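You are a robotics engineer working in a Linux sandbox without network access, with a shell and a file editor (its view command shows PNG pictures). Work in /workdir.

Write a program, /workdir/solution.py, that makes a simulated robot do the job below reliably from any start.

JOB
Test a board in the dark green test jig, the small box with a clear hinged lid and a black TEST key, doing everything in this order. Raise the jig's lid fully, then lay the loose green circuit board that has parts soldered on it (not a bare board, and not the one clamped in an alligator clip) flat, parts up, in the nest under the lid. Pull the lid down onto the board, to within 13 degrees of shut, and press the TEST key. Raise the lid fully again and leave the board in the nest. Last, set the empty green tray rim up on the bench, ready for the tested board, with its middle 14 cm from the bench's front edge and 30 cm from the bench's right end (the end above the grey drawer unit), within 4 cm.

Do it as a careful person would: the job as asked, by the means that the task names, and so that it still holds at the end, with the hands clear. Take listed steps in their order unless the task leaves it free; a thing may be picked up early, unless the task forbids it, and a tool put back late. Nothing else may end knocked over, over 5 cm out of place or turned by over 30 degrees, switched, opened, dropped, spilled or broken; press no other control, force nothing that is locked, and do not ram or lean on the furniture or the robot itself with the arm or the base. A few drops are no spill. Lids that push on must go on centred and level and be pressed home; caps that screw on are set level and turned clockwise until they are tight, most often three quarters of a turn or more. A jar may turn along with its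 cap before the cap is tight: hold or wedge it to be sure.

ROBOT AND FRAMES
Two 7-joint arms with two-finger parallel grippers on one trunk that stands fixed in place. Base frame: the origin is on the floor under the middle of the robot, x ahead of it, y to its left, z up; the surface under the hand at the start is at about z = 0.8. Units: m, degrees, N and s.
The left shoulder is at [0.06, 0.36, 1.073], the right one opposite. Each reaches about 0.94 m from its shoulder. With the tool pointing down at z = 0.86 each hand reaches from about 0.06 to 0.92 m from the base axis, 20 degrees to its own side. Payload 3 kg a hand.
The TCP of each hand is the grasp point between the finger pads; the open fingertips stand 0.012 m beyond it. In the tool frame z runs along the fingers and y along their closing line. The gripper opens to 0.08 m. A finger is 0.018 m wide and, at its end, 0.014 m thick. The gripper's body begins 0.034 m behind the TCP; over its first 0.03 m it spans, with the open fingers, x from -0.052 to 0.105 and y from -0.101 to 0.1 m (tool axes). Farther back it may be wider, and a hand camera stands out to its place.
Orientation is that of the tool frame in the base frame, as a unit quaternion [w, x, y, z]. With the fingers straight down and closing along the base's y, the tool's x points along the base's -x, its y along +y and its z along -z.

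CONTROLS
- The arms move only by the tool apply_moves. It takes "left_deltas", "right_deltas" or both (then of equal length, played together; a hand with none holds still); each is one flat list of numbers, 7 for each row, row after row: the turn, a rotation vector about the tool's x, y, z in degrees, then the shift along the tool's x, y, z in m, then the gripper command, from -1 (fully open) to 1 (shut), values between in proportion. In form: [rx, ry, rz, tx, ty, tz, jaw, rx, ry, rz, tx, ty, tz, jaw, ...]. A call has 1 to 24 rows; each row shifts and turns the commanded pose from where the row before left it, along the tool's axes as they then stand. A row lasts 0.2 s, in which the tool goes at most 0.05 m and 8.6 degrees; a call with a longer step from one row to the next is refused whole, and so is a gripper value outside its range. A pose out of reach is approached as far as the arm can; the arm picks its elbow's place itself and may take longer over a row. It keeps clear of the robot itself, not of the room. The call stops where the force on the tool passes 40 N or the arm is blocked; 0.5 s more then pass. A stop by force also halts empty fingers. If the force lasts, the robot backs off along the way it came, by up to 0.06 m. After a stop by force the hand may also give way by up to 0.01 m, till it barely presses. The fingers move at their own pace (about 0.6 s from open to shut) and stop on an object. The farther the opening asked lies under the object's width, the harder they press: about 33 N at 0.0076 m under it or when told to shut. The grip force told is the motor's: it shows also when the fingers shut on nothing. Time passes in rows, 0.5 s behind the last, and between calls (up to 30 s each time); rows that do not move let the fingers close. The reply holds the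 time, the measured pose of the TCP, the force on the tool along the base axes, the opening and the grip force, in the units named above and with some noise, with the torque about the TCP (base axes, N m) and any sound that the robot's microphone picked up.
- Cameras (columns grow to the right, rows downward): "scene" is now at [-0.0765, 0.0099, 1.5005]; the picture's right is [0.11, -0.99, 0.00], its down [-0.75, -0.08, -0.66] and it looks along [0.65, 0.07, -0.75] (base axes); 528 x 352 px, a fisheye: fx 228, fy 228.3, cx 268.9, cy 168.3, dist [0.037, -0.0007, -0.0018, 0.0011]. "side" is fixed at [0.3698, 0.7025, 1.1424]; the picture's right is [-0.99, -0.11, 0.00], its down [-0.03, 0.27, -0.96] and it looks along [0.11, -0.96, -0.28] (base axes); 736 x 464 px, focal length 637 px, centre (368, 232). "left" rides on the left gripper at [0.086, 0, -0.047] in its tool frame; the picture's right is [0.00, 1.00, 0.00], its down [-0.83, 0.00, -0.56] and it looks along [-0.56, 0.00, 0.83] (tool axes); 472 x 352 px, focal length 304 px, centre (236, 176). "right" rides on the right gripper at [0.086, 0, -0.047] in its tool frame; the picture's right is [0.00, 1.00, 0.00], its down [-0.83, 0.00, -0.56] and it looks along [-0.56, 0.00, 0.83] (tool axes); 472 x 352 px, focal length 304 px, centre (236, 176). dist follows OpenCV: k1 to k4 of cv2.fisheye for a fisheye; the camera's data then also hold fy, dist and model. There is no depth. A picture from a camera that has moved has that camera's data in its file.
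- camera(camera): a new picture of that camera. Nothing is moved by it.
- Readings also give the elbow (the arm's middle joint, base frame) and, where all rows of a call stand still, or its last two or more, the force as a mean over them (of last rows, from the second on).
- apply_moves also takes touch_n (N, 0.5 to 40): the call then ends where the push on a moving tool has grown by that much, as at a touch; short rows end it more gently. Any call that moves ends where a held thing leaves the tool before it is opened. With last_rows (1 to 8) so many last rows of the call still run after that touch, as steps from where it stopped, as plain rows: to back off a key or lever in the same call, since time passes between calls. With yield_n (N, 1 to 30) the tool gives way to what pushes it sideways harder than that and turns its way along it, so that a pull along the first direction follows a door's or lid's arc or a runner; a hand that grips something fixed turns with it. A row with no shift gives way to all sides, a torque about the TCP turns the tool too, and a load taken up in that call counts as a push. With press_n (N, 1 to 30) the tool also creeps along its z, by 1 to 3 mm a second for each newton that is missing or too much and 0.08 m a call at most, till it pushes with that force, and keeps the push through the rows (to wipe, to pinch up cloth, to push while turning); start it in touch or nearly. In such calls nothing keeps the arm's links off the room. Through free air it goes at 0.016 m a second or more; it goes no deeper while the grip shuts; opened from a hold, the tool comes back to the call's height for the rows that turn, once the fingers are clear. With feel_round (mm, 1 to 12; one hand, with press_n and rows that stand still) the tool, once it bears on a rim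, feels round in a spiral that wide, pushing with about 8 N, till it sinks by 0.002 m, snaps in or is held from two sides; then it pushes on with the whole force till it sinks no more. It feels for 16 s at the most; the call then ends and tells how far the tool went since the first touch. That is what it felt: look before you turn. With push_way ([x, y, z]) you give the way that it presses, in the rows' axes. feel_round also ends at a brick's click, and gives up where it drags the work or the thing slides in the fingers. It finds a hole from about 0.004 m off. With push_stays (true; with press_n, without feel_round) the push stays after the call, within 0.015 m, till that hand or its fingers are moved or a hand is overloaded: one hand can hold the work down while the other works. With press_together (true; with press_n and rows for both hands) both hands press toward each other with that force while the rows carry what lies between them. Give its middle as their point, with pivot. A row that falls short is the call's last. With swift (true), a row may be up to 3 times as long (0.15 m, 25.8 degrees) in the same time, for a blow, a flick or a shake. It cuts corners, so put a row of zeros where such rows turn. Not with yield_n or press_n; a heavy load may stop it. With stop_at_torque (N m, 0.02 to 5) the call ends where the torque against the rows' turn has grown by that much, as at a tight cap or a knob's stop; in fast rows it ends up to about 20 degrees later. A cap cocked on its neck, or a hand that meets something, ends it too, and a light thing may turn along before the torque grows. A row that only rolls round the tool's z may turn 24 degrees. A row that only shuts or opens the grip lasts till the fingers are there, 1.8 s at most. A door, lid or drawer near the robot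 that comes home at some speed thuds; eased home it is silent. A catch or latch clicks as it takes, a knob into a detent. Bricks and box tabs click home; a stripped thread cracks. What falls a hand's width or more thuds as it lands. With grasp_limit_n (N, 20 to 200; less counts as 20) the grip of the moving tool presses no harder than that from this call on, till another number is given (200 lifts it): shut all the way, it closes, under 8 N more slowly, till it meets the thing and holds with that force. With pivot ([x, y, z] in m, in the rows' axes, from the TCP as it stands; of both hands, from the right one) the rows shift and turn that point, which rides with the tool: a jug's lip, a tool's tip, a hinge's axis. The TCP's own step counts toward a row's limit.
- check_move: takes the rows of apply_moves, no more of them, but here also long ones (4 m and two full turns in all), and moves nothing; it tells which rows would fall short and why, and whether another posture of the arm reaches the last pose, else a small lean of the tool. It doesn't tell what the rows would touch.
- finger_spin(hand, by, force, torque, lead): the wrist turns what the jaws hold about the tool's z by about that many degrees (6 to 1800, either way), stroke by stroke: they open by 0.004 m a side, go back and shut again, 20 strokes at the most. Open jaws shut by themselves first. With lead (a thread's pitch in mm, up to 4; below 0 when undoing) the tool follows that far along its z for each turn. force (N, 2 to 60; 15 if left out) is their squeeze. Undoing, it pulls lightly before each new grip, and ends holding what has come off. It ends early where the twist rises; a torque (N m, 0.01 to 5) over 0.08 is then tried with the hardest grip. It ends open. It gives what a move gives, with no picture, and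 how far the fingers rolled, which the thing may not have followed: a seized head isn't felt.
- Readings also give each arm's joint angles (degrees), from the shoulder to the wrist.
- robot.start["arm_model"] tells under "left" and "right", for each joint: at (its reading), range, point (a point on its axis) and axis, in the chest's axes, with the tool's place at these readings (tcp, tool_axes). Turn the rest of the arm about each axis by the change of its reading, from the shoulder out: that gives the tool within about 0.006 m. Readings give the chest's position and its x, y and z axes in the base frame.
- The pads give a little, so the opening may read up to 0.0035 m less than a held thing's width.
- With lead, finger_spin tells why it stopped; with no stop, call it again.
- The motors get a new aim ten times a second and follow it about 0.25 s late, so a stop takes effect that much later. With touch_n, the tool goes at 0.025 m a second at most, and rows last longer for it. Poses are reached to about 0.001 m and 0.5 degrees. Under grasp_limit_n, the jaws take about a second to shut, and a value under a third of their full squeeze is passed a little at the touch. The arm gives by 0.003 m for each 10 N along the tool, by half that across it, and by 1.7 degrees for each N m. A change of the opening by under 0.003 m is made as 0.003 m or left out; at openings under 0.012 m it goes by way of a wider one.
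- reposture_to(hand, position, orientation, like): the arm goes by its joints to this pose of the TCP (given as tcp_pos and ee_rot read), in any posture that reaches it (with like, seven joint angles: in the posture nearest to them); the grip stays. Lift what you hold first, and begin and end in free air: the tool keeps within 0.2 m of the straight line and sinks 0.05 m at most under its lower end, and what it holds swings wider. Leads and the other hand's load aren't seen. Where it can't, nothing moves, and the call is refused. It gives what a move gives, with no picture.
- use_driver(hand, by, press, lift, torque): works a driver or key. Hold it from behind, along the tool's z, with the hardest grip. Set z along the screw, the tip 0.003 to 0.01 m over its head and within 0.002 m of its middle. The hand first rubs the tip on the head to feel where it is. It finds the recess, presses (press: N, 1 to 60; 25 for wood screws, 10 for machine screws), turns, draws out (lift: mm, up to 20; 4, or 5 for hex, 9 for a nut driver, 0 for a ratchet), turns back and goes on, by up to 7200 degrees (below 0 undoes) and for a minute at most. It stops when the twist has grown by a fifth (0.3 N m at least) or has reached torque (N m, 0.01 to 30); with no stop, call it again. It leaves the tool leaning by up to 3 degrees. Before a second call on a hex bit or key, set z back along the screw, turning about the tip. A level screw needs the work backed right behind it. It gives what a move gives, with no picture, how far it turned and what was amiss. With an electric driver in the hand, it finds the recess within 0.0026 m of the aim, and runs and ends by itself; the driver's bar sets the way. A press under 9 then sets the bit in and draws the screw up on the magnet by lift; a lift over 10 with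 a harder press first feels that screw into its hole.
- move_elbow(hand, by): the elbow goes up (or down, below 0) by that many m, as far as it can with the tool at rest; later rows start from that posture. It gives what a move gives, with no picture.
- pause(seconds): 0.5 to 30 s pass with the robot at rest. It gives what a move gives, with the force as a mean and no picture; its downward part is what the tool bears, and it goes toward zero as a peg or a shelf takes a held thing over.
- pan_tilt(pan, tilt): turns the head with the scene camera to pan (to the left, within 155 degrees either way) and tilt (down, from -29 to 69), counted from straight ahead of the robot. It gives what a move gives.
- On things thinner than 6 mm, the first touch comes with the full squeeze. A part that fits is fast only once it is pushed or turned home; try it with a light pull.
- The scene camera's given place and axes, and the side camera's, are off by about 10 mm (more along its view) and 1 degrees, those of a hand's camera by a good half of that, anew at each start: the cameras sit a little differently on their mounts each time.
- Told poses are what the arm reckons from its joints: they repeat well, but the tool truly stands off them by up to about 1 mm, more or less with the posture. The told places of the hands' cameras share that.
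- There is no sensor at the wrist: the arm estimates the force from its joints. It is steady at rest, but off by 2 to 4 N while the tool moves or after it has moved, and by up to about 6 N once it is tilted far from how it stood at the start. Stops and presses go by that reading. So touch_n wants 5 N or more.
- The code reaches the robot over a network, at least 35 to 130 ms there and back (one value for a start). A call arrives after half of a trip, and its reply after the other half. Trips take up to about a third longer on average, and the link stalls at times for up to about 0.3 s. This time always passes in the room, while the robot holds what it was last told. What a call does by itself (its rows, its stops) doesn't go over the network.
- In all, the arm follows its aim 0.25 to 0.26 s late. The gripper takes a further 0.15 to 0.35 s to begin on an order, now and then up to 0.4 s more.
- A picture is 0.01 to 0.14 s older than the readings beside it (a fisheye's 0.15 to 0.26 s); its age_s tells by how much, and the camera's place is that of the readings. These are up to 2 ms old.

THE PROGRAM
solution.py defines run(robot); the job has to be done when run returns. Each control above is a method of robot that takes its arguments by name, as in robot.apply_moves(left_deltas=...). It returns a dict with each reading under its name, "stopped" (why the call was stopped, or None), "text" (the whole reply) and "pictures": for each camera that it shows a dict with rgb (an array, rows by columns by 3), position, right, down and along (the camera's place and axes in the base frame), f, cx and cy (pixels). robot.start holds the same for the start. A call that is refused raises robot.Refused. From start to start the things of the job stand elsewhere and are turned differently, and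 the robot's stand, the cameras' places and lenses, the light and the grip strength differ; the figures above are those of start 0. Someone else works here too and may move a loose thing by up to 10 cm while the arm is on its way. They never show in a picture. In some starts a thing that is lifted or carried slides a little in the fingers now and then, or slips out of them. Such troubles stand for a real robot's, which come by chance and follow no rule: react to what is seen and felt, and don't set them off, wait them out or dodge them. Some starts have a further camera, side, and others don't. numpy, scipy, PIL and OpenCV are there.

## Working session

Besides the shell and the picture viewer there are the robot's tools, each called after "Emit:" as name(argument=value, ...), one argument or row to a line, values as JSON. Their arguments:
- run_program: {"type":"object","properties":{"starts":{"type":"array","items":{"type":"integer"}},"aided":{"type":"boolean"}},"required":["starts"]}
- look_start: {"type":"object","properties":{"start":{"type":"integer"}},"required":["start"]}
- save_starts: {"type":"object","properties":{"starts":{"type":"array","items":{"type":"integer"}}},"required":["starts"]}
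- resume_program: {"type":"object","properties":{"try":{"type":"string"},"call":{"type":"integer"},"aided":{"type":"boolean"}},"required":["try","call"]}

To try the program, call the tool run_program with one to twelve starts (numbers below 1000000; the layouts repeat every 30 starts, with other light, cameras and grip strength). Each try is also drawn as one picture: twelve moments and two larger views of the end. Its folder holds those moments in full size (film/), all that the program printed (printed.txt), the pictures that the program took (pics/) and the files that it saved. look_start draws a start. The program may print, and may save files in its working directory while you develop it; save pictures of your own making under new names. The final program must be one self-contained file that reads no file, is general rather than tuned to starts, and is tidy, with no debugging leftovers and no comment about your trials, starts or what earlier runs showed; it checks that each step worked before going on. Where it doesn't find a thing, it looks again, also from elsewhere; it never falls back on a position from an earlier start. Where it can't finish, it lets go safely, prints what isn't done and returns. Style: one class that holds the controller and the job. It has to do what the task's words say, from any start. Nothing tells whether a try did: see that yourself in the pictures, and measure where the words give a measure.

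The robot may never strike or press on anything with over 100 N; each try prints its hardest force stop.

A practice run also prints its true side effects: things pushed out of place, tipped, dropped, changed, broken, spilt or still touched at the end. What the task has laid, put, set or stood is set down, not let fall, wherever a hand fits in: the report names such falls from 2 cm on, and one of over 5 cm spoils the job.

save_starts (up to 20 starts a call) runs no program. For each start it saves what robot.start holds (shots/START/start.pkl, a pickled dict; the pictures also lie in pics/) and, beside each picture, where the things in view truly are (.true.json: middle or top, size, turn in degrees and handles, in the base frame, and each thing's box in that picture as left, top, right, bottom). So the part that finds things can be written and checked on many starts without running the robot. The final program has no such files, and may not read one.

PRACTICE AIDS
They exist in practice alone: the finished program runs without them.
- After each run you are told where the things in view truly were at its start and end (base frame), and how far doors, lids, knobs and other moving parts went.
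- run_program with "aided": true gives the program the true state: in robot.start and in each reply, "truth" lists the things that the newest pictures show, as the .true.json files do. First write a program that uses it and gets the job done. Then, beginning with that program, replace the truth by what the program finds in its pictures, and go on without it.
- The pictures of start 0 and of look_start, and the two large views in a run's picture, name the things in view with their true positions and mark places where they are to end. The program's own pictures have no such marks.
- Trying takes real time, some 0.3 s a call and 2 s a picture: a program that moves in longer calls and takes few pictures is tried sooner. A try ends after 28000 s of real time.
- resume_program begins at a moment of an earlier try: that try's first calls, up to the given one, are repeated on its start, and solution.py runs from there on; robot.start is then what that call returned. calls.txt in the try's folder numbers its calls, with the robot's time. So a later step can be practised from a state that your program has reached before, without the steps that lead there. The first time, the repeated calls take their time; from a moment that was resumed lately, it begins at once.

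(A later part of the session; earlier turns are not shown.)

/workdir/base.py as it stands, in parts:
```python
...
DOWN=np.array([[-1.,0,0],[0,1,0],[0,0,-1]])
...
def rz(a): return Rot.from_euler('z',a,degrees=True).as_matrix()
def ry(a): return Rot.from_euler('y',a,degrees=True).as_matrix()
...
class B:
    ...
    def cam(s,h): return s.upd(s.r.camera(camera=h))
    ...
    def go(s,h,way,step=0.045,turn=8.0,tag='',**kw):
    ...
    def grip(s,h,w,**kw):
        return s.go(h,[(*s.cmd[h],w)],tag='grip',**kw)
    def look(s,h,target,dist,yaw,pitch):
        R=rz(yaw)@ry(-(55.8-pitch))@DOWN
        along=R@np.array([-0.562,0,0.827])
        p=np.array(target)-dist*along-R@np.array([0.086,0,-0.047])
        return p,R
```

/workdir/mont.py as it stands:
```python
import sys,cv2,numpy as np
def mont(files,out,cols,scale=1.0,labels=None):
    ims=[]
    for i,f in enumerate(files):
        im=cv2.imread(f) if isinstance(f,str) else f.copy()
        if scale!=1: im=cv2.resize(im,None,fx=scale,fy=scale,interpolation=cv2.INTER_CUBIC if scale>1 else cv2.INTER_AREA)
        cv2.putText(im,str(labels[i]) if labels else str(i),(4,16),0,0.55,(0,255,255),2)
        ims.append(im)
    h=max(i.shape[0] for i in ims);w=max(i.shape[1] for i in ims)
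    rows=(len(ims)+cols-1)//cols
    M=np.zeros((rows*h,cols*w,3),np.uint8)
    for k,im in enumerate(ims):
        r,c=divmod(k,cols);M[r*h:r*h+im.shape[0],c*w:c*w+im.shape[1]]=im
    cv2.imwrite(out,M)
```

```bash
cd /workdir; python3 - <<'EOF'
from mont import *
import glob
f=sorted(glob.glob('runs/007*/pics/*t.png'))[2:]
print([(i,x.split('/')[-1]) for i,x in enumerate(f)])
g=[f[i] for i in (3,4,5,6,8,10,11,12,22,23,24,25)]
mont(g,'v/a.png',4,1,labels=[x.split('/')[-1] for x in g])
EOF
```

```text
[(0, '006_right.png'), (1, '009_right.png'), (2, '013_left.png'), (3, '015_left.png'), (4, '017_left.png'), (5, '022_left.png'), (6, '024_left.png'), (7, '027_left.png'), (8, '033_left.png'), (9, '037_right.png'), (10, '039_right.png'), (11, '044_right.png'), (12, '046_right.png'), (13, '048_right.png'), (14, '054_right.png'), (15, '056_right.png'), (16, '059_right.png'), (17, '061_right.png'), (18, '069_right.png'), (19, '072_right.png'), (20, '074_right.png'), (21, '076_right.png'), (22, '079_right.png'), (23, '081_right.png'), (24, '084_right.png'), (25, '090_right.png'), (26, '093_right.png'), (27, '095_right.png')]
```

View /workdir/v/a.png

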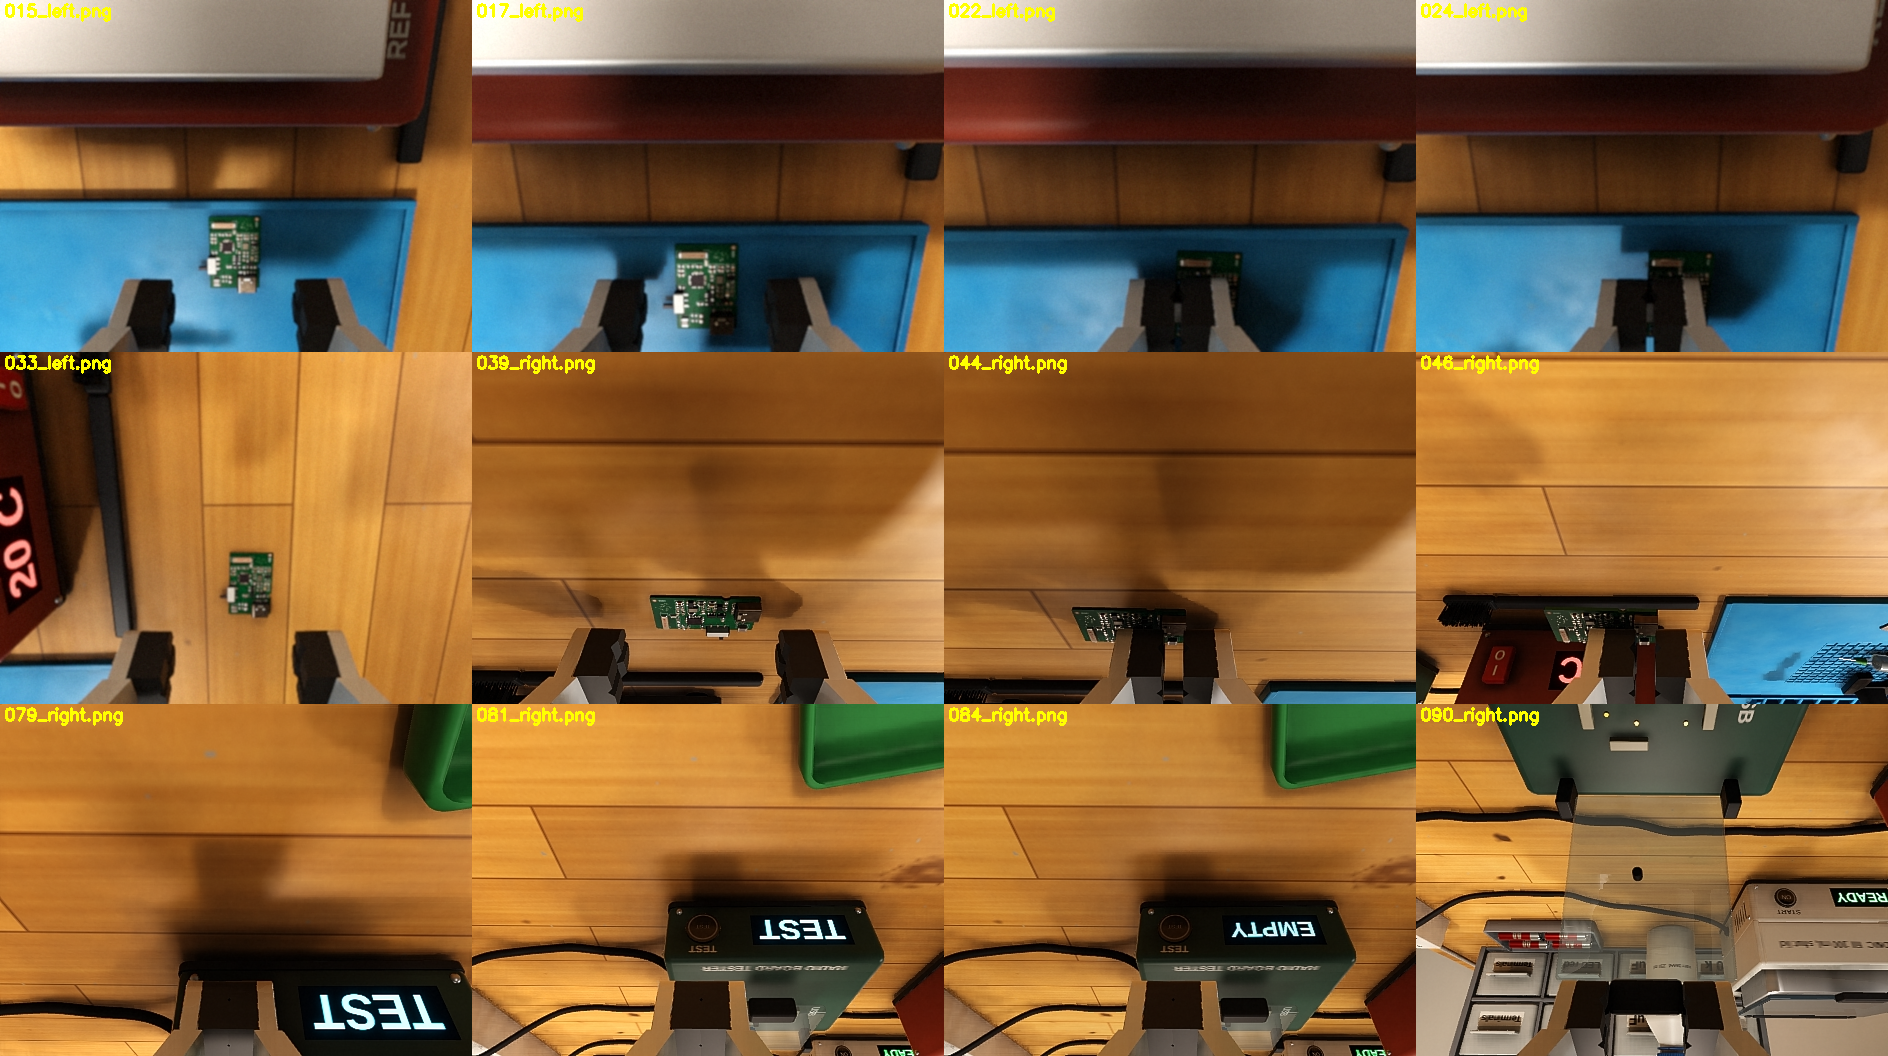

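```bash
cd /workdir; cat base.py > solution.py; cat >> solution.py <<'EOF'
def run(robot):
    b=B(robot)
    T=lambda n:b.truth[n]
    def rep(h,*names):
        b.cam(h)
        for n in names:
            t=T(n); print('   ',n,{k:v for k,v in t.items() if k in('centre','top','now','yaw','tilt','foot_top_z')})
    LID,BRD,NEST='test jig lid','finished circuit board','test jig nest'
    h='left'
    def pinch(yaw,lean,off,w0,w1,z0):
        print('--- pinch',yaw,lean,off,w0,w1)
        c=np.array(T(BRD)['centre']); c[2]=z0
        yb=T(BRD)['yaw']+90
        R=rz(yaw+yb)@ry(lean)@DOWN
        tip=np.array([-0.009*np.sign(lean),0,0.012])
        p=c+rz(yb)@np.array([*off,0])-R@tip
        b.go(h,[(p+0.08*Z,R,w0),(p+0.005*Z,R)])
        b.go(h,[(p-0.004*Z,R)],step=0.002,touch_n=5,tag='touch')
        b.grip(h,w1); rep(h,BRD)
        p=b.cmd[h][0]
        b.go(h,[(p+0.012*Z,R)],step=0.005); rep(h,BRD)
        return p,R
    def put(p,R,w0):
        b.go(h,[(p+0.012*Z,R),(p+0.002*Z,R)],step=0.02); rep(h,BRD)
        b.go(h,[(p-0.008*Z,R)],step=0.002,touch_n=5,tag='touch')
        b.grip(h,w0)
        b.go(h,[(p+0.05*Z,R)]); rep(h,BRD)
    p,R=pinch(90,20,(-0.001,-0.003),0.036,0.017,0.803)
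    p=p+[-0.2,0,0]
    b.go(h,[(p+0.012*Z,R)],step=0.02)
    put(p,R,0.036)
    for yaw,lean,off,w0,w1 in [(0,-13,(-0.005,0),0.046,0.031),(0,0,(0,0),0.046,0.031),(0,-6,(-0.007,0),0.046,0.028),(0,0,(0,0),0.046,0.0),(90,0,(0,-0.008),0.036,0.017)]:
        p,R=pinch(yaw,lean,off,w0,w1,0.8)
        b.go(h,[(p+0.012*Z+[0,0.1,0],R),(p+0.012*Z,R)])
        put(p,R,w0)
    c=np.array(T(BRD)['centre'])
    for yaw,pitch,d in [(0,89,0.11),(0,60,0.1),(90,60,0.1),(-90,60,0.1),(45,80,0.11)]:
        b.go(h,[b.look(h,c,d,yaw,pitch)]); rep(h,BRD)
EOF
```

```text
(no output)
```

Emit:
run_program(
  starts=[1],
  aided=true,
)

```text
start 1: the program ran to its end; ended at 93 s after 88 calls; force stops 0; side effects: none; picture: runs/008_start1/film.png
truly, at the start (base frame, m): test jig lid middle [0.695, -0.11, 0.851], turned to -0.0 degrees (shut 0.0, open 100.0); finished circuit board middle [0.69, 0.2, 0.805], turned -90.0 degrees; test jig nest top [0.696, -0.11, 0.841], turned -90.0 degrees; test key middle [0.63, -0.145, 0.822], slid to -0.0 (shut 0.0, open 0.002); green pass tray middle [0.483, -0.049, 0.807], turned -53.0 degrees; workbench middle [0.8, 0.4, 0.4], turned -90.0 degrees; hot plate switch middle [0.642, 0.042, 0.83], turned to -12.0 degrees (shut -12.0, open 12.0); antistatic brush middle [0.618, 0.085, 0.808], turned -90.0 degrees; reflow hot plate middle [0.71, 0.08, 0.836], turned -90.0 degrees; board test jig plug middle [0.685, -0.388, 0.838], turned 180.0 degrees; alligator clip lever middle [0.726, 0.288, 0.863], turned to -0.1 degrees (shut 0.0, open 22.0); alligator clip middle [0.734, 0.288, 0.86], turned to 0.0 degrees (shut 0.0, open 90.0); board test jig cord middle [0.685, -0.265, 0.818]; reflow hot plate plug middle [0.795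, -0.388, 0.838], turned 180.0 degrees; tweezers middle [0.667, 0.335, 0.804], turned -90.0 degrees; tweezers arm middle [0.669, 0.334, 0.807], turned to -0.0 degrees (shut 0.0, open 2.0)
truly, at the end (base frame, m): test jig lid middle [0.695, -0.11, 0.851], turned to -0.0 degrees (shut 0.0, open 100.0); finished circuit board middle [0.495, 0.185, 0.802], turned -83.0 degrees; test jig nest top [0.696, -0.11, 0.841], turned -90.0 degrees; test key middle [0.63, -0.145, 0.822], slid to -0.0 (shut 0.0, open 0.002); green pass tray middle [0.483, -0.049, 0.807], turned -53.0 degrees; workbench middle [0.8, 0.4, 0.4], turned -90.0 degrees; finished board's slide switch middle [0.508, 0.193, 0.802], slid to 0.0 (shut 0.0, open 0.002); antistatic brush middle [0.618, 0.085, 0.808], turned -90.0 degrees; hot plate switch middle [0.642, 0.042, 0.83], turned to -12.0 degrees (shut -12.0, open 12.0); reflow hot plate middle [0.71, 0.08, 0.836], turned -90.0 degrees; alligator clip lever middle [0.726, 0.288, 0.863], turned to -0.1 degrees (shut 0.0, open 22.0); alligator clip middle [0.734, 0.288, 0.86], turned to 0.0 degrees (shut 0.0, open 90.0); helping hands bar middle [0.756, 0.348, 0.867], turned to 0.0 degrees (shut 0.0, open 35.0); board test jig plug middle [0.685, -0.388, 0.838], turned 180.0 degrees; silicone work mat middle [0.76, 0.4, 0.806], turned -90.0 degrees; soldering iron middle [0.677, 0.458, 0.939], turned 4.0 degrees
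truly, parts that move: test jig lid turns from 0 (shut) to 100 (open) degrees: -0 at the start, -0 to -0 on the way, -0 at the end; test key slides from 0 (shut) to 2 (open) mm: -0 at the start, -0 to -0 on the way, -0 at the end; hot plate switch turns from -12 (shut) to 12 (open) degrees: -12 at the start, -12 to -12 on the way, -12 at the end; alligator clip lever turns from 0 (shut) to 22 (open) degrees: -0.1 at the start, -0.1 to -0.1 on the way, -0.1 at the end; alligator clip turns from 0 (shut) to 90 (open) degrees: 0 at the start, 0 to 0 on the way, 0 at the end; tweezers arm turns from 0 (shut) to 2 (open) degrees: -0 at the start, -0 to -0 on the way, -0 at the end; helping hands bar turns from 0 (shut) to 35 (open) degrees: 0 at the start, 0 to 0 on the way, 0 at the end; cleaner start key slides from 0 (shut) to 2 (open) mm: -0 at the start, -0 to -0 on the way, -0 at the end
 0.185, 0.803], 'yaw': -83.0, 'tilt': 2, 'foot_top_z': [0.8, 0.805]}
 l [0.4965 0.1775 0.8245] err [0.  0.3 0.2] 0.18 F [-2.1, -0.2, -1.5] open 0.0209 20.8 q [ 33  16 -10 142   6  22 114]  
    finished circuit board {'centre': [0.495, 0.185, 0.814], 'yaw': -83.0, 'tilt': 3, 'foot_top_z': [0.811, 0.816]}
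 l [0.4968 0.1775 0.8243] err [0.3 0.3 0. ] 0.32 F [-0.9, 0.0, -1.7] open 0.0209 21.1 q [ 33  16 -10 142   7  22 114]  
 l [0.4968 0.1769 0.8147] err [ 0.3 -0.3  0.4] 0.36 F [-0.6, -0.3, -0.9] open 0.0209 21.9 q [ 33  17  -9 142   8  21 113]  
    finished circuit board {'centre': [0.495, 0.184, 0.804], 'yaw': -83.0, 'tilt': 3, 'foot_top_z': [0.801, 0.807]}
STOP stopped in row 3 (left hand): the force on the tool changed by as much as was asked; the commanded pose now lies on the row's line, as far along as the tool got
touch l [0.4969 0.1773 0.8133] err [0.4 0.1 9. ] 0.36 F [0.3, 0.5, -1.6] open 0.0209 21.1 q [ 34  18 -10 142   8  21 113]  
grip l [0.4969 0.1772 0.8133] err [ 0.  -0.1  0. ] 0.0 F [0.4, 0.3, -2.1] open 0.0356 0.1 q [ 34  18 -10 142   8  21 113]  
 l [0.4964 0.1772 0.8619] err [-0.1  0.  -0.4] 0.23 F [-1.0, -0.8, -2.9] open 0.0356 0.0 q [ 35  10 -12 143   4  28 115]  
    finished circuit board {'centre': [0.495, 0.185, 0.802], 'yaw': -83.0, 'tilt': 0, 'foot_top_z': [0.8, 0.804]}
 l [0.5398 0.1853 0.8255] err [ 0.5  0.3 -0.1] 0.52 F [-0.2, 0.5, -1.3] open 0.0356 0.0 q [ 14  33   3 109   8  71  12]  
    finished circuit board {'centre': [0.495, 0.185, 0.802], 'yaw': -83.0, 'tilt': 0, 'foot_top_z': [0.8, 0.804]}
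 l [0.5272 0.1857 0.8353] err [-0.1  0.7 -0.1] 0.23 F [1.4, 0.1, -1.0] open 0.0356 0.1 q [ 19  18   2 135   2  32  18]  
    finished circuit board {'centre': [0.495, 0.185, 0.802], 'yaw': -83.0, 'tilt': 0, 'foot_top_z': [0.8, 0.804]}
 l [0.4957 0.2173 0.8354] err [ 0.7 -0.  -0. ] 0.15 F [0.4, 0.2, -0.8] open 0.0356 0.0 q [ 29  12 -10 146  17  22  94]  
    finished circuit board {'centre': [0.495, 0.185, 0.802], 'yaw': -83.0, 'tilt': 0, 'foot_top_z': [0.8, 0.804]}
 l [0.4955 0.1947 0.8359] err [ 0.5 42.   0.5] 119.8 F [0.1, -0.8, -2.1] open 0.0356 0.0 q [108  78 -82 139  92  74 119]  
    finished circuit board {'centre': [0.495, 0.185, 0.802], 'yaw': -83.0, 'tilt': 0, 'foot_top_z': [0.8, 0.804]}
 l [0.4956 0.1956 0.8355] err [-27.7 -17.7   3.3] 106.8 F [-2.4, 0.1, -2.3] open 0.0356 0.0 q [107  74 -82 140  90  70 119]  
    finished circuit board {'centre': [0.495, 0.185, 0.802], 'yaw': -83.0, 'tilt': 0, 'foot_top_z': [0.8, 0.804]}
```

```bash
cd /workdir; grep -v "^STOP.*as much" runs/008*/printed.txt | sed 's/q \[.*//; s/finished circuit board//' | cut -c1-200
```

```text
--- pinch 90 20 (-0.001, -0.003) 0.036 0.017
 l [0.6888 0.1922 0.8226] err [-0.2 -0.4  0.2] 0.18 F [-0.6, 0.1, -1.4] open 0.036 0.0 
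touch l [0.6887 0.1923 0.8178] err [-0.3 -0.3  4.4] 0.12 F [-1.3, -0.4, -0.7] open 0.036 0.0 
grip l [0.6887 0.1922 0.8178] err [ 0.  -0.1  0. ] 0.0 F [-1.5, -0.6, -1.4] open 0.0216 25.9 
     {'centre': [0.689, 0.201, 0.807], 'yaw': -88.0, 'tilt': 2, 'foot_top_z': [0.804, 0.81]}
 l [0.6883 0.1922 0.8294] err [-0.4 -0.1 -0.4] 0.12 F [0.1, 1.6, -2.4] open 0.0216 26.0 
     {'centre': [0.688, 0.201, 0.819], 'yaw': -88.0, 'tilt': 2, 'foot_top_z': [0.816, 0.821]}
 l [0.4887 0.1923 0.8298] err [0. 0. 0.] 0.12 F [0.9, 1.3, -1.5] open 0.0216 26.1 
 l [0.4888 0.1922 0.8205] err [ 0.1 -0.1  0.7] 0.12 F [-0.2, 0.2, 0.5] open 0.0216 25.8 
     {'centre': [0.489, 0.201, 0.81], 'yaw': -88.0, 'tilt': 2, 'foot_top_z': [0.807, 0.812]}
touch l [0.4887 0.1923 0.8146] err [0.  0.  4.8] 0.12 F [1.4, 0.4, -0.2] open 0.0216 26.2 
grip l [0.4886 0.1923 0.8146] err [-0.1  0.   0. ] 0.0 F [1.1, -0.5, -1.5] open 0.0356 0.0 
 l [0.4884 0.1924 0.8679] err [-0.3  0.1  0.1] 0.12 F [0.3, -0.2, -1.4] open 0.0356 0.1 
     {'centre': [0.488, 0.201, 0.802], 'yaw': -88.0, 'tilt': 0, 'foot_top_z': [0.8, 0.804]}
--- pinch 0 -13 (-0.005, 0) 0.046 0.031
 l [0.4896 0.2    0.8193] err [ 0.5 -1.   0.6] 0.33 F [0.1, 0.6, -1.1] open 0.0457 0.2 
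touch l [0.4895 0.2008 0.8144] err [ 0.4 -0.2  4.7] 0.54 F [0.6, 1.4, -2.1] open 0.0457 0.0 
grip l [0.4895 0.2006 0.8149] err [ 0.  -0.2  0.5] 0.16 F [-1.3, 1.5, -0.6] open 0.0302 0.1 
     {'centre': [0.489, 0.198, 0.802], 'yaw': -87.0, 'tilt': 0, 'foot_top_z': [0.8, 0.804]}
STOP stopped in row 1 (left hand): the held thing left the tool; the commanded pose is now the measured one
 l [0.4894 0.2007 0.8148] err [ -0.1  -0.1 -11.6] 0.52 F [-1.0, 0.7, 1.0] open 0.0302 0.1 
     {'centre': [0.489, 0.198, 0.802], 'yaw': -87.0, 'tilt': 0, 'foot_top_z': [0.8, 0.804]}
 l [0.49   0.2006 0.8266] err [ 0.5 -0.2  0.2] 0.42 F [-1.3, 0.6, -1.1] open 0.0302 0.1 
 l [0.4894 0.201  0.818 ] err [-0.1  0.2  1.6] 0.28 F [-0.5, 0.9, 2.4] open 0.0302 0.6 
     {'centre': [0.488, 0.208, 0.802], 'yaw': -90.0, 'tilt': 0, 'foot_top_z': [0.8, 0.804]}
touch l [0.4893 0.201  0.8181] err [-0.2  0.2 11.7] 0.27 F [-0.8, 1.0, -0.1] open 0.0302 0.0 
grip l [0.4893 0.201  0.8182] err [0.  0.  0.1] 0.11 F [-1.3, 0.7, -1.4] open 0.0464 0.0 
 l [0.4891 0.2012 0.8633] err [-0.4  0.4 -1.1] 0.4 F [0.2, 0.1, -2.2] open 0.0464 0.0 
     {'centre': [0.488, 0.212, 0.802], 'yaw': -88.0, 'tilt': 0, 'foot_top_z': [0.8, 0.804]}
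--- pinch 0 0 (0, 0) 0.046 0.031
 l [0.4881 0.212  0.8173] err [0.1 0.  0.3] 0.37 F [-0.8, 0.6, -0.9] open 0.0464 0.1 
touch l [0.4883 0.2117 0.8128] err [ 0.3 -0.3  4.8] 0.42 F [-0.7, -1.3, -0.6] open 0.0464 0.0 
grip l [0.4884 0.2118 0.8133] err [0.1 0.1 0.5] 0.0 F [-0.8, -0.8, 0.2] open 0.032 3.2 
     {'centre': [0.488, 0.21, 0.802], 'yaw': -88.0, 'tilt': 1, 'foot_top_z': [0.8, 0.805]}
 l [0.4881 0.212  0.8239] err [-0.2  0.3 -0.9] 0.24 F [-0.9, -1.3, -2.5] open 0.032 3.1 
     {'centre': [0.488, 0.211, 0.813], 'yaw': -87.0, 'tilt': 2, 'foot_top_z': [0.81, 0.816]}
 l [0.4885 0.212  0.8246] err [ 0.2  0.3 -0.2] 0.33 F [-0.6, -0.3, -2.5] open 0.032 3.7 
 l [0.4885 0.2118 0.8147] err [ 0.2  0.1 -0.1] 0.26 F [-2.0, 0.2, -2.0] open 0.032 2.8 
     {'centre': [0.488, 0.21, 0.804], 'yaw': -87.0, 'tilt': 2, 'foot_top_z': [0.801, 0.806]}
touch l [0.489  0.2116 0.8134] err [ 0.7 -0.1  8.6] 0.24 F [-2.0, -0.5, -2.3] open 0.032 3.6 
grip l [0.4879 0.2118 0.8134] err [-1.1  0.2  0. ] 0.0 F [-1.6, 0.2, -1.8] open 0.0461 0.2 
 l [0.4877 0.2121 0.8625] err [-0.6  0.4 -0.3] 0.13 F [-0.9, 0.2, -2.6] open 0.0461 0.1 
     {'centre': [0.488, 0.21, 0.802], 'yaw': -87.0, 'tilt': 0, 'foot_top_z': [0.8, 0.804]}
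--- pinch 0 -6 (-0.007, 0) 0.046 0.028
 l [0.4879 0.2098 0.819 ] err [-0.8 -0.2  1.1] 0.31 F [-1.3, 0.8, -0.4] open 0.0461 0.1 
touch l [0.4879 0.2096 0.8133] err [-0.8 -0.4  4.4] 0.2 F [-0.4, -0.9, -0.3] open 0.0461 0.0 
grip l [0.4881 0.2102 0.8143] err [0.2 0.6 1. ] 0.16 F [-2.7, -1.7, 2.8] open 0.0281 0.1 
     {'centre': [0.489, 0.206, 0.802], 'yaw': -86.0, 'tilt': 0, 'foot_top_z': [0.8, 0.804]}
 l [0.4876 0.2103 0.8252] err [-0.3  0.7 -0.1] 0.2 F [0.4, -0.5, -3.5] open 0.0281 0.0 
     {'centre': [0.489, 0.206, 0.802], 'yaw': -86.0, 'tilt': 0, 'foot_top_z': [0.8, 0.804]}
 l [0.4877 0.2107 0.825 ] err [-0.2  1.1 -0.3] 0.15 F [-1.5, 0.6, -1.1] open 0.0281 0.1 
 l [0.4875 0.2102 0.8154] err [-0.4  0.6  0.1] 0.16 F [-0.6, 0.4, -0.4] open 0.0281 0.0 
     {'centre': [0.489, 0.206, 0.802], 'yaw': -86.0, 'tilt': 0, 'foot_top_z': [0.8, 0.804]}
touch l [0.488  0.21   0.8145] err [0.1 0.4 9.2] 0.09 F [-1.4, -1.2, -1.4] open 0.0281 0.2 
grip l [0.4879 0.2099 0.8145] err [-0.1 -0.1  0. ] 0.16 F [-1.6, -1.0, -1.7] open 0.0461 0.1 
 l [0.4878 0.2103 0.8626] err [-0.1  0.7 -0.7] 0.18 F [-0.3, -0.6, -2.4] open 0.0461 0.0 
     {'centre': [0.49, 0.2, 0.802], 'yaw': -85.0, 'tilt': 0, 'foot_top_z': [0.8, 0.804]}
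--- pinch 0 0 (0, 0) 0.046 0.0
 l [0.4893 0.2004 0.8164] err [-0.7  0.4 -0.6] 0.28 F [-0.9, -0.4, -1.6] open 0.0461 0.1 
touch l [0.4894 0.2008 0.8125] err [-0.6  0.8  4.5] 0.28 F [-0.2, -1.0, 0.1] open 0.0461 0.1 
grip l [0.4906 0.1999 0.8147] err [ 1.2 -0.9  2.2] 0.26 F [-1.2, 0.6, 3.4] open 0.0061 44.0 
     {'centre': [0.497, 0.187, 0.802], 'yaw': -84.0, 'tilt': 0, 'foot_top_z': [0.8, 0.804]}
 l [0.4894 0.2001 0.8248] err [ 0.  -0.7  0.3] 0.16 F [0.2, -0.4, -3.1] open 0.0061 44.4 
     {'centre': [0.496, 0.187, 0.812], 'yaw': -84.0, 'tilt': 0, 'foot_top_z': [0.81, 0.814]}
 l [0.4902 0.2002 0.8246] err [ 0.8 -0.6  0.1] 0.38 F [-1.3, -0.3, -3.1] open 0.0061 43.9 
 l [0.4899 0.1998 0.8149] err [ 0.5 -1.   0.4] 0.28 F [-0.5, 0.0, -1.5] open 0.0061 44.2 
     {'centre': [0.496, 0.187, 0.802], 'yaw': -84.0, 'tilt': 0, 'foot_top_z': [0.8, 0.804]}
touch l [0.4899 0.1999 0.8147] err [ 0.5 -0.9 10.2] 0.38 F [-1.5, 0.0, -0.5] open 0.0061 44.2 
grip l [0.49   0.1999 0.8147] err [0.1 0.  0. ] 0.11 F [-1.3, 0.1, -0.5] open 0.0461 0.1 
 l [0.4891 0.2018 0.8622] err [-0.3  1.  -0.3] 0.47 F [0.3, 1.1, -1.5] open 0.0461 0.0 
     {'centre': [0.496, 0.185, 0.802], 'yaw': -84.0, 'tilt': 0, 'foot_top_z': [0.8, 0.804]}
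--- pinch 90 0 (0, -0.008) 0.036 0.017
 l [0.4968 0.1779 0.8171] err [-0.   0.9  0.1] 0.32 F [-1.7, -0.1, -1.0] open 0.036 0.1 
touch l [0.4965 0.1772 0.8123] err [-0.3  0.2  4.3] 0.41 F [1.9, 0.7, -2.0] open 0.036 0.0 
grip l [0.4969 0.1775 0.8131] err [0.4 0.3 0.8] 0.16 F [-0.5, 0.4, -1.5] open 0.0209 20.9 
     {'centre': [0.495, 0.185, 0.803], 'yaw': -83.0, 'tilt': 2, 'foot_top_z': [0.8, 0.805]}
 l [0.4965 0.1775 0.8245] err [0.  0.3 0.2] 0.18 F [-2.1, -0.2, -1.5] open 0.0209 20.8 
     {'centre': [0.495, 0.185, 0.814], 'yaw': -83.0, 'tilt': 3, 'foot_top_z': [0.811, 0.816]}
 l [0.4968 0.1775 0.8243] err [0.3 0.3 0. ] 0.32 F [-0.9, 0.0, -1.7] open 0.0209 21.1 
 l [0.4968 0.1769 0.8147] err [ 0.3 -0.3  0.4] 0.36 F [-0.6, -0.3, -0.9] open 0.0209 21.9 
     {'centre': [0.495, 0.184, 0.804], 'yaw': -83.0, 'tilt': 3, 'foot_top_z': [0.801, 0.807]}
touch l [0.4969 0.1773 0.8133] err [0.4 0.1 9. ] 0.36 F [0.3, 0.5, -1.6] open 0.0209 21.1 
grip l [0.4969 0.1772 0.8133] err [ 0.  -0.1  0. ] 0.0 F [0.4, 0.3, -2.1] open 0.0356 0.1 
 l [0.4964 0.1772 0.8619] err [-0.1  0.  -0.4] 0.23 F [-1.0, -0.8, -2.9] open 0.0356 0.0 
     {'centre': [0.495, 0.185, 0.802], 'yaw': -83.0, 'tilt': 0, 'foot_top_z': [0.8, 0.804]}
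 l [0.5398 0.1853 0.8255] err [ 0.5  0.3 -0.1] 0.52 F [-0.2, 0.5, -1.3] open 0.0356 0.0 
     {'centre': [0.495, 0.185, 0.802], 'yaw': -83.0, 'tilt': 0, 'foot_top_z': [0.8, 0.804]}
 l [0.5272 0.1857 0.8353] err [-0.1  0.7 -0.1] 0.23 F [1.4, 0.1, -1.0] open 0.0356 0.1 
     {'centre': [0.495, 0.185, 0.802], 'yaw': -83.0, 'tilt': 0, 'foot_top_z': [0.8, 0.804]}
 l [0.4957 0.2173 0.8354] err [ 0.7 -0.  -0. ] 0.15 F [0.4, 0.2, -0.8] open 0.0356 0.0 
     {'centre': [0.495, 0.185, 0.802], 'yaw': -83.0, 'tilt': 0, 'foot_top_z': [0.8, 0.804]}
 l [0.4955 0.1947 0.8359] err [ 0.5 42.   0.5] 119.8 F [0.1, -0.8, -2.1] open 0.0356 0.0 
     {'centre': [0.495, 0.185, 0.802], 'yaw': -83.0, 'tilt': 0, 'foot_top_z': [0.8, 0.804]}
 l [0.4956 0.1956 0.8355] err [-27.7 -17.7   3.3] 106.8 F [-2.4, 0.1, -2.3] open 0.0356 0.0 
     {'centre': [0.495, 0.185, 0.802], 'yaw': -83.0, 'tilt': 0, 'foot_top_z': [0.8, 0.804]}
```

```bash
cd /workdir; python3 - <<'EOF'
from mont import *
import glob
f=sorted(glob.glob('runs/008*/pics/*left.png'))[1:]
print([(i,x.split('/')[-1]) for i,x in enumerate(f)])
def crop(f,x0,y0,w,h,s,g=1):
    im=cv2.imread(f)[y0:y0+h,x0:x0+w]
    im=(255*(im/255.)**g).astype(np.uint8)
    return cv2.resize(im,None,fx=s,fy=s,interpolation=cv2.INTER_CUBIC)
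L=[crop(f[i],156,116,160,120,4,.8) for i in (-5,-4,-3)]+[crop(f[i],156,232,160,120,4,.7) for i in (1,9,17)]
mont(L,'v/a.png',3)
EOF
```

```text
[(0, '005_left.png'), (1, '007_left.png'), (2, '011_left.png'), (3, '015_left.png'), (4, '020_left.png'), (5, '022_left.png'), (6, '026_left.png'), (7, '030_left.png'), (8, '035_left.png'), (9, '037_left.png'), (10, '041_left.png'), (11, '045_left.png'), (12, '050_left.png'), (13, '052_left.png'), (14, '056_left.png'), (15, '060_left.png'), (16, '065_left.png'), (17, '067_left.png'), (18, '071_left.png'), (19, '075_left.png'), (20, '080_left.png'), (21, '082_left.png'), (22, '086_left.png'), (23, '090_left.png'), (24, '093_left.png'), (25, '095_left.png'), (26, '097_left.png'), (27, '100_left.png'), (28, '102_left.png')]
```

View /workdir/v/a.png

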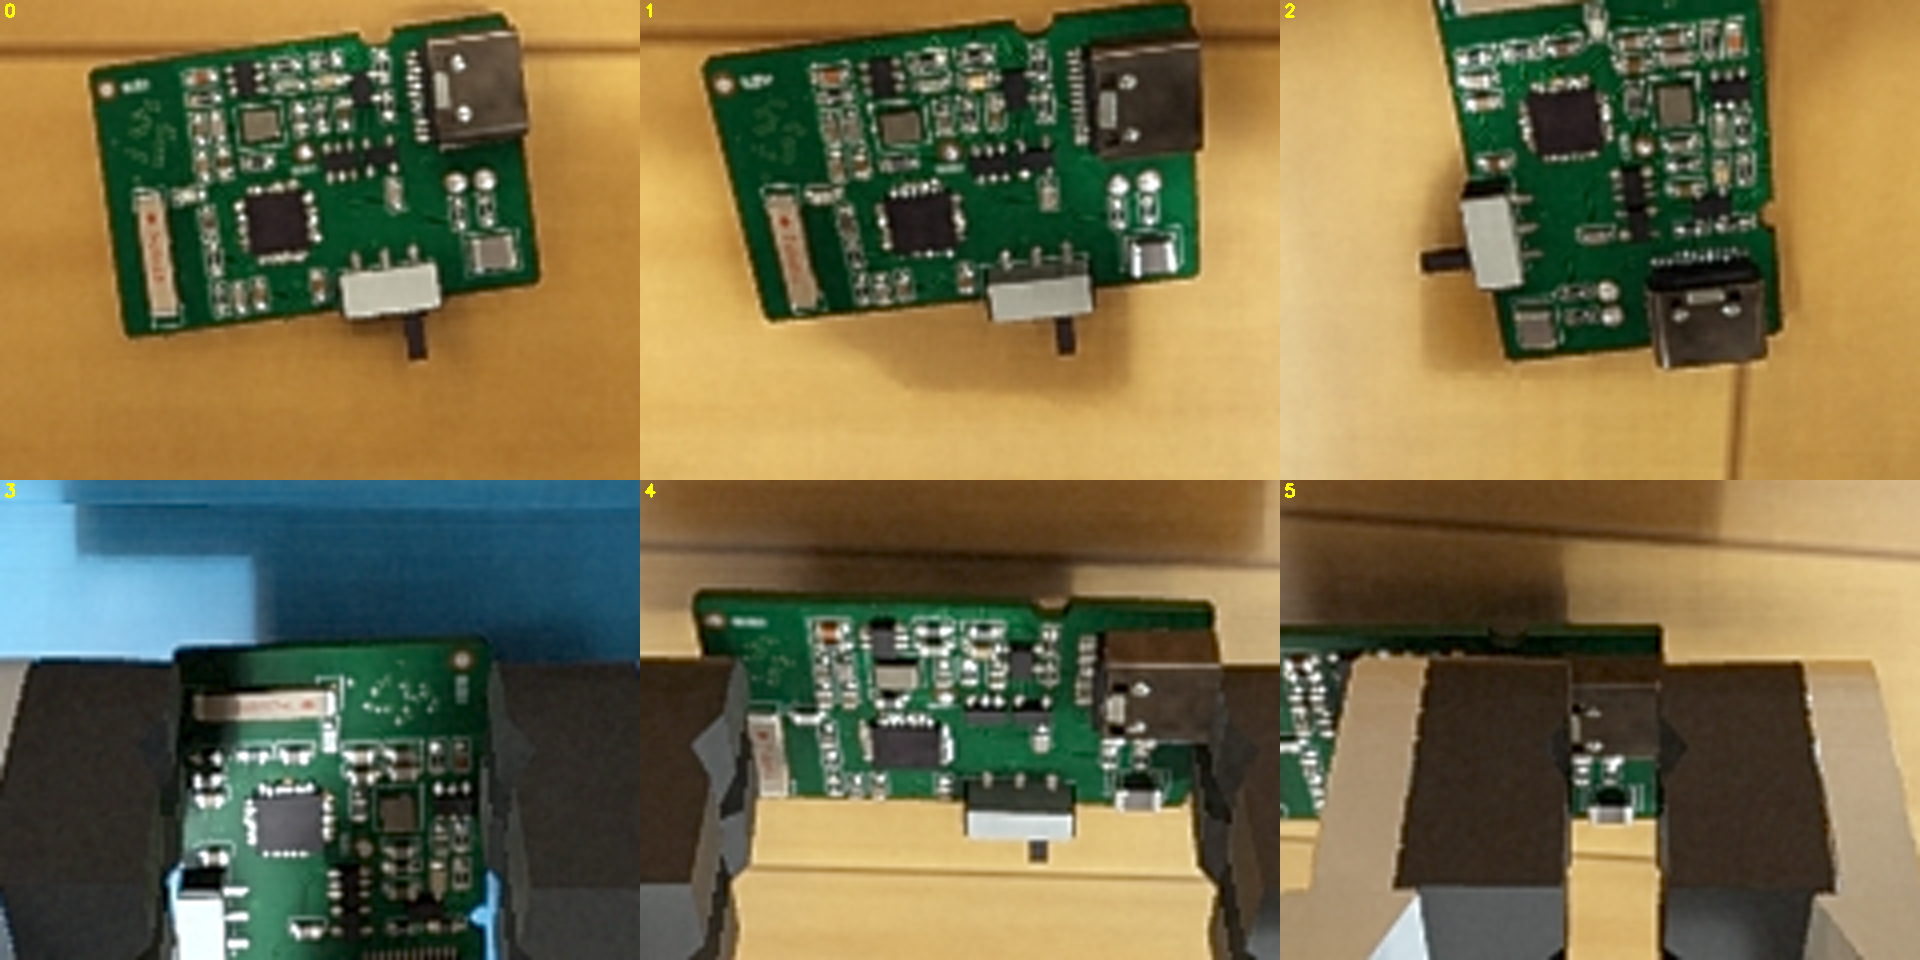

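```bash
cd /workdir; cat > ba.py <<'EOF'
import json,glob,cv2,numpy as np,itertools
from scipy.spatial.transform import Rotation as Rot
from scipy.optimize import least_squares
np.set_printoptions(precision=4,suppress=True,linewidth=200)
def load(f):
    d=json.load(open(f[:-4]+'.json')); d={k:(np.array(v) if isinstance(v,list) else v) for k,v in d.items()}
    d['rgb']=cv2.imread(f)[:,:,::-1].copy(); d['file']=f
    return d
def cam(p,m=np.zeros(6)):
    R=np.c_[p['right'],p['down'],p['along']]
    U,_,V=np.linalg.svd(R);R=U@V
    return p['position']+R@m[:3], R@Rot.from_rotvec(m[3:6]).as_matrix()
def proj(p,m,X):
    c,R=cam(p,m); q=(np.atleast_2d(X)-c)@R
    f=p['f']*(1+(m[6] if len(m)>6 else 0))
    return q[:,:2]/q[:,2:]*f+[p['cx']-.5,p['cy']-.5]
def rays(p,m,uv):
    c,R=cam(p,m); uv=np.atleast_2d(uv)
    f=p['f']*(1+(m[6] if len(m)>6 else 0))
    d=np.c_[(uv-[p['cx']-.5,p['cy']-.5])/f,np.ones(len(uv))]@R.T
    return c,d/np.linalg.norm(d,axis=1)[:,None]
def onz(p,m,uv,z):
    c,d=rays(p,m,uv); return c+d*((z-c[2])/d[:,2])[:,None]
def rect(p,m,x0,y0,z,half,res,yaw=0):
    n=int(round(2*half/res)); g=(np.arange(n)+.5)*res-half
    U,V=np.meshgrid(g,g)  # col=+y, row=+x
    a=np.radians(yaw)
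    X=np.c_[x0+(V*np.cos(a)-U*np.sin(a)).ravel(),y0+(V*np.sin(a)+U*np.cos(a)).ravel(),np.full(n*n,z)]
    uv=proj(p,m,X).astype(np.float32).reshape(n,n,2)
    return cv2.remap(p['rgb'],uv[...,0],uv[...,1],cv2.INTER_CUBIC)
def bundle(P,zs=(0.8,),focal=False):
    sift=cv2.SIFT_create(contrastThreshold=0.015); F=[]
    for p in P:
        g=cv2.cvtColor(p['rgb'],cv2.COLOR_RGB2GRAY); mask=np.full(g.shape,255,np.uint8); mask[265:]=0
        g=cv2.resize(g,None,fx=2,fy=2,interpolation=cv2.INTER_CUBIC);mask=cv2.resize(mask,None,fx=2,fy=2)
        k,d=sift.detectAndCompute(g,mask); F.append(((np.array([q.pt for q in k])-0.25+.5)/2-.5,d))
    M=[]
    for i,j in itertools.combinations(range(len(P)),2):
        if np.linalg.norm(P[i]['position']-P[j]['position'])<0.015: continue
        ms=[a for a,b in cv2.BFMatcher().knnMatch(F[i][1],F[j][1],k=2) if a.distance<.7*b.distance]
        if len(ms)<6: continue
        M.append((i,j,F[i][0][[a.queryIdx for a in ms]],F[j][0][[a.trainIdx for a in ms]]))
    def res(m,ret=False):
        out=[];XX=[]
        for i,j,a,b in M:
            c1,d1=rays(P[i],m,a);c2,d2=rays(P[j],m,b)
            w=c2-c1;dd=(d1*d2).sum(1);t1=(d1@w-dd*(d2@w))/(1-dd**2+1e-9);t2=(dd*(d1@w)-d2@w)/(1-dd**2+1e-9)
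            n=np.cross(d1,d2);n/=np.linalg.norm(n,axis=1)[:,None]
            out.append((n@w)/(np.abs(t1)+np.abs(t2)+1e-6)*2*304);XX.append(c1+d1*t1[:,None])
        if ret: return np.concatenate(out),np.concatenate(XX)
        return np.r_[np.concatenate(out),m[:3]/0.01,m[3:6]/0.02,m[6:]/0.02]
    m=np.zeros(7 if focal else 6)
    for sc in (8,2,.5):
        m=least_squares(res,m,loss='cauchy',f_scale=sc,x_scale=0.001).x
    r,X=res(m,True)
    return m,r,X
if __name__=='__main__':
    import sys
    fs=sorted(glob.glob(f'runs/{sys.argv[1]}*/pics/*{sys.argv[2]}.png'))
    P=[load(f) for f in fs][int(sys.argv[3]):]
    for fo in (False,True):
        m,r,X=bundle(P,focal=fo)
        print('t mm',m[:3]*1000,'rot deg',np.degrees(m[3:6]),m[6:],'n',len(r),'inl',(abs(r)<1).sum(),'med',np.median(abs(r)))
        h,e=np.histogram(X[abs(r)<1,2],bins=np.arange(.79,.86,.001)); print([(round(a,3),int(b)) for a,b in zip(e.tolist(),h) if b>8])
EOF
python3 ba.py 006 right 8; python3 ba.py 003 right 0;  python3 ba.py 008 left 24; python3 -c "
import json
for i in range(8): print([json.load(open(f'shots/{i}/pics/000_{c}.json'))['f'] for c in ('left','right','scene')])"
```

```text
t mm [-5.9125 -0.2698 -2.1338] rot deg [-0.3863 -0.5511 -0.4125] [] n 1540 inl 782 med 0.8891804101562433
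[(0.796, 17), (0.797, 30), (0.798, 34), (0.799, 12), (0.8, 9), (0.835, 9), (0.836, 30), (0.837, 185), (0.838, 282), (0.839, 28), (0.84, 21), (0.841, 17)]
t mm [      0.0002       0.0003 -200340.361 ] rot deg [-0.0104  0.0087 -0.0005] [6401.9906] n 1540 inl 1540 med 0.0049483738455388185
[(0.844, 63), (0.845, 54), (0.846, 9), (0.849, 9), (0.85, 11), (0.851, 33), (0.852, 43), (0.853, 39), (0.854, 15), (0.855, 27), (0.856, 79), (0.857, 34), (0.858, 12)]
t mm [ 1.8816 -1.6749 -4.2632] rot deg [-0.7605 -0.2178 -0.4022] [] n 1415 inl 563 med 6.3208219688686516
[(0.796, 34), (0.797, 101), (0.798, 112), (0.799, 22), (0.8, 12), (0.836, 10), (0.837, 27), (0.838, 99)]
t mm [-10042.7379     -0.0315 -66198.4614] rot deg [ 0.8113  8.5714 10.6564] [166.6922] n 1415 inl 1254 med 0.2271196032796478
[(0.79, 14), (0.843, 9), (0.857, 15), (0.858, 14)]
t mm [-0.9237  4.9342  9.2109] rot deg [ 0.0723 -0.1885  0.2864] [] n 384 inl 238 med 0.5758269679569364
[(0.8, 13), (0.801, 136), (0.802, 53), (0.803, 19)]
t mm [     0.0002      0.     -71404.5967] rot deg [-0.0055 -0.0013  0.0003] [1828.6935] n 384 inl 384 med 0.017218536518972285
[(0.79, 16), (0.791, 38), (0.792, 20), (0.793, 10), (0.794, 10), (0.795, 18), (0.799, 12), (0.8, 13), (0.801, 18), (0.802, 21), (0.81, 24), (0.813, 14)]
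[304.5, 304.5, 228.0]
[304.5, 304.5, 228.0]
[304.5, 304.5, 228.0]
[304.5, 304.5, 228.0]
[304.5, 304.5, 228.0]
[304.5, 304.5, 228.0]
[304.5, 304.5, 228.0]
[304.5, 304.5, 228.0]
```

```bash
cd /workdir; cat > t1.py <<'EOF'
from ba import *
from mont import *
def grid(im,half,res,stepmm=5):
    im=im[:,:,::-1].copy(); n=im.shape[0]
    for k in range(-int(half*1000)//stepmm*stepmm,int(half*1000)+1,stepmm):
        c=int(round(n/2+k/1000/res))
        ov=im.copy();cv2.line(ov,(c,0),(c,n),(255,255,0),1);cv2.line(ov,(0,c),(n,c),(255,255,0),1);im=cv2.addWeighted(im,.75,ov,.25,0)
        cv2.putText(im,str(k),(c+2,n-4),0,.4,(255,255,255),1);cv2.putText(im,str(k),(2,c-2),0,.4,(255,255,255),1)
    return im
if __name__=='__main__':
    fs=sorted(glob.glob(f'runs/008*/pics/*left.png'));P=[load(f) for f in fs][24:]
    m,r,X=bundle(P)
    L=[grid(rect(P[1],m,0.495,0.185,0.801,0.024,0.00006,7.5),0.024,0.00006)]
    fs=sorted(glob.glob(f'runs/006*/pics/*right.png'));P=[load(f) for f in fs][8:]
    m,r,X=bundle(P)
    L.append(grid(rect(P[3],m,0.647,-0.06,0.8405,0.03,0.000075,0),0.03,0.000075))
    mont(L,'v/a.png',2)
    for i,n in enumerate([4,9,15,19,8,20]):
        pass
EOF
python3 t1.py; python3 - <<'EOF'
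import sys; sys.path.insert(0,'/workdir')
from ba import *
from mont import *
L=[]
for i in (1,5,8,19,13,15):
    p=load(f'shots/{i}/pics/000_left.png'); t=json.load(open(f'shots/{i}/pics/000_left.true.json'))['things']
    c=[x for x in t if x['name']=='finished circuit board'][0]['centre']
    L.append(rect(p,np.zeros(6),c[0],c[1]+0.13,0.803,0.16,0.0006)[80:420,:,::-1])
    print([ (x['name'],x.get('centre'),x.get('size'),x.get('tilt')) for x in t if 'board' in x['name'] and 'jig' not in x['name']])
mont(L,'v/b.png',3)
EOF
```

```text
[('finished circuit board', [0.69, 0.2, 0.805], [0.035, 0.023, 0.004], 0)]
[('finished circuit board', [0.64, 0.2, 0.805], [0.035, 0.023, 0.004], 0)]
[('finished circuit board', [0.69, 0.15, 0.805], [0.035, 0.023, 0.004], 0), ('prototype circuit board', [0.683, 0.354, 0.851], [0.035, 0.023, 0.004], 10)]
[('finished circuit board', [0.64, 0.2, 0.805], [0.035, 0.023, 0.004], 0), ('prototype circuit board', [0.633, 0.404, 0.851], [0.035, 0.023, 0.004], 10)]
[('finished circuit board', [0.64, 0.2, 0.805], [0.035, 0.023, 0.004], 0)]
[('finished circuit board', [0.59, 0.2, 0.805], [0.035, 0.023, 0.004], 0)]
```

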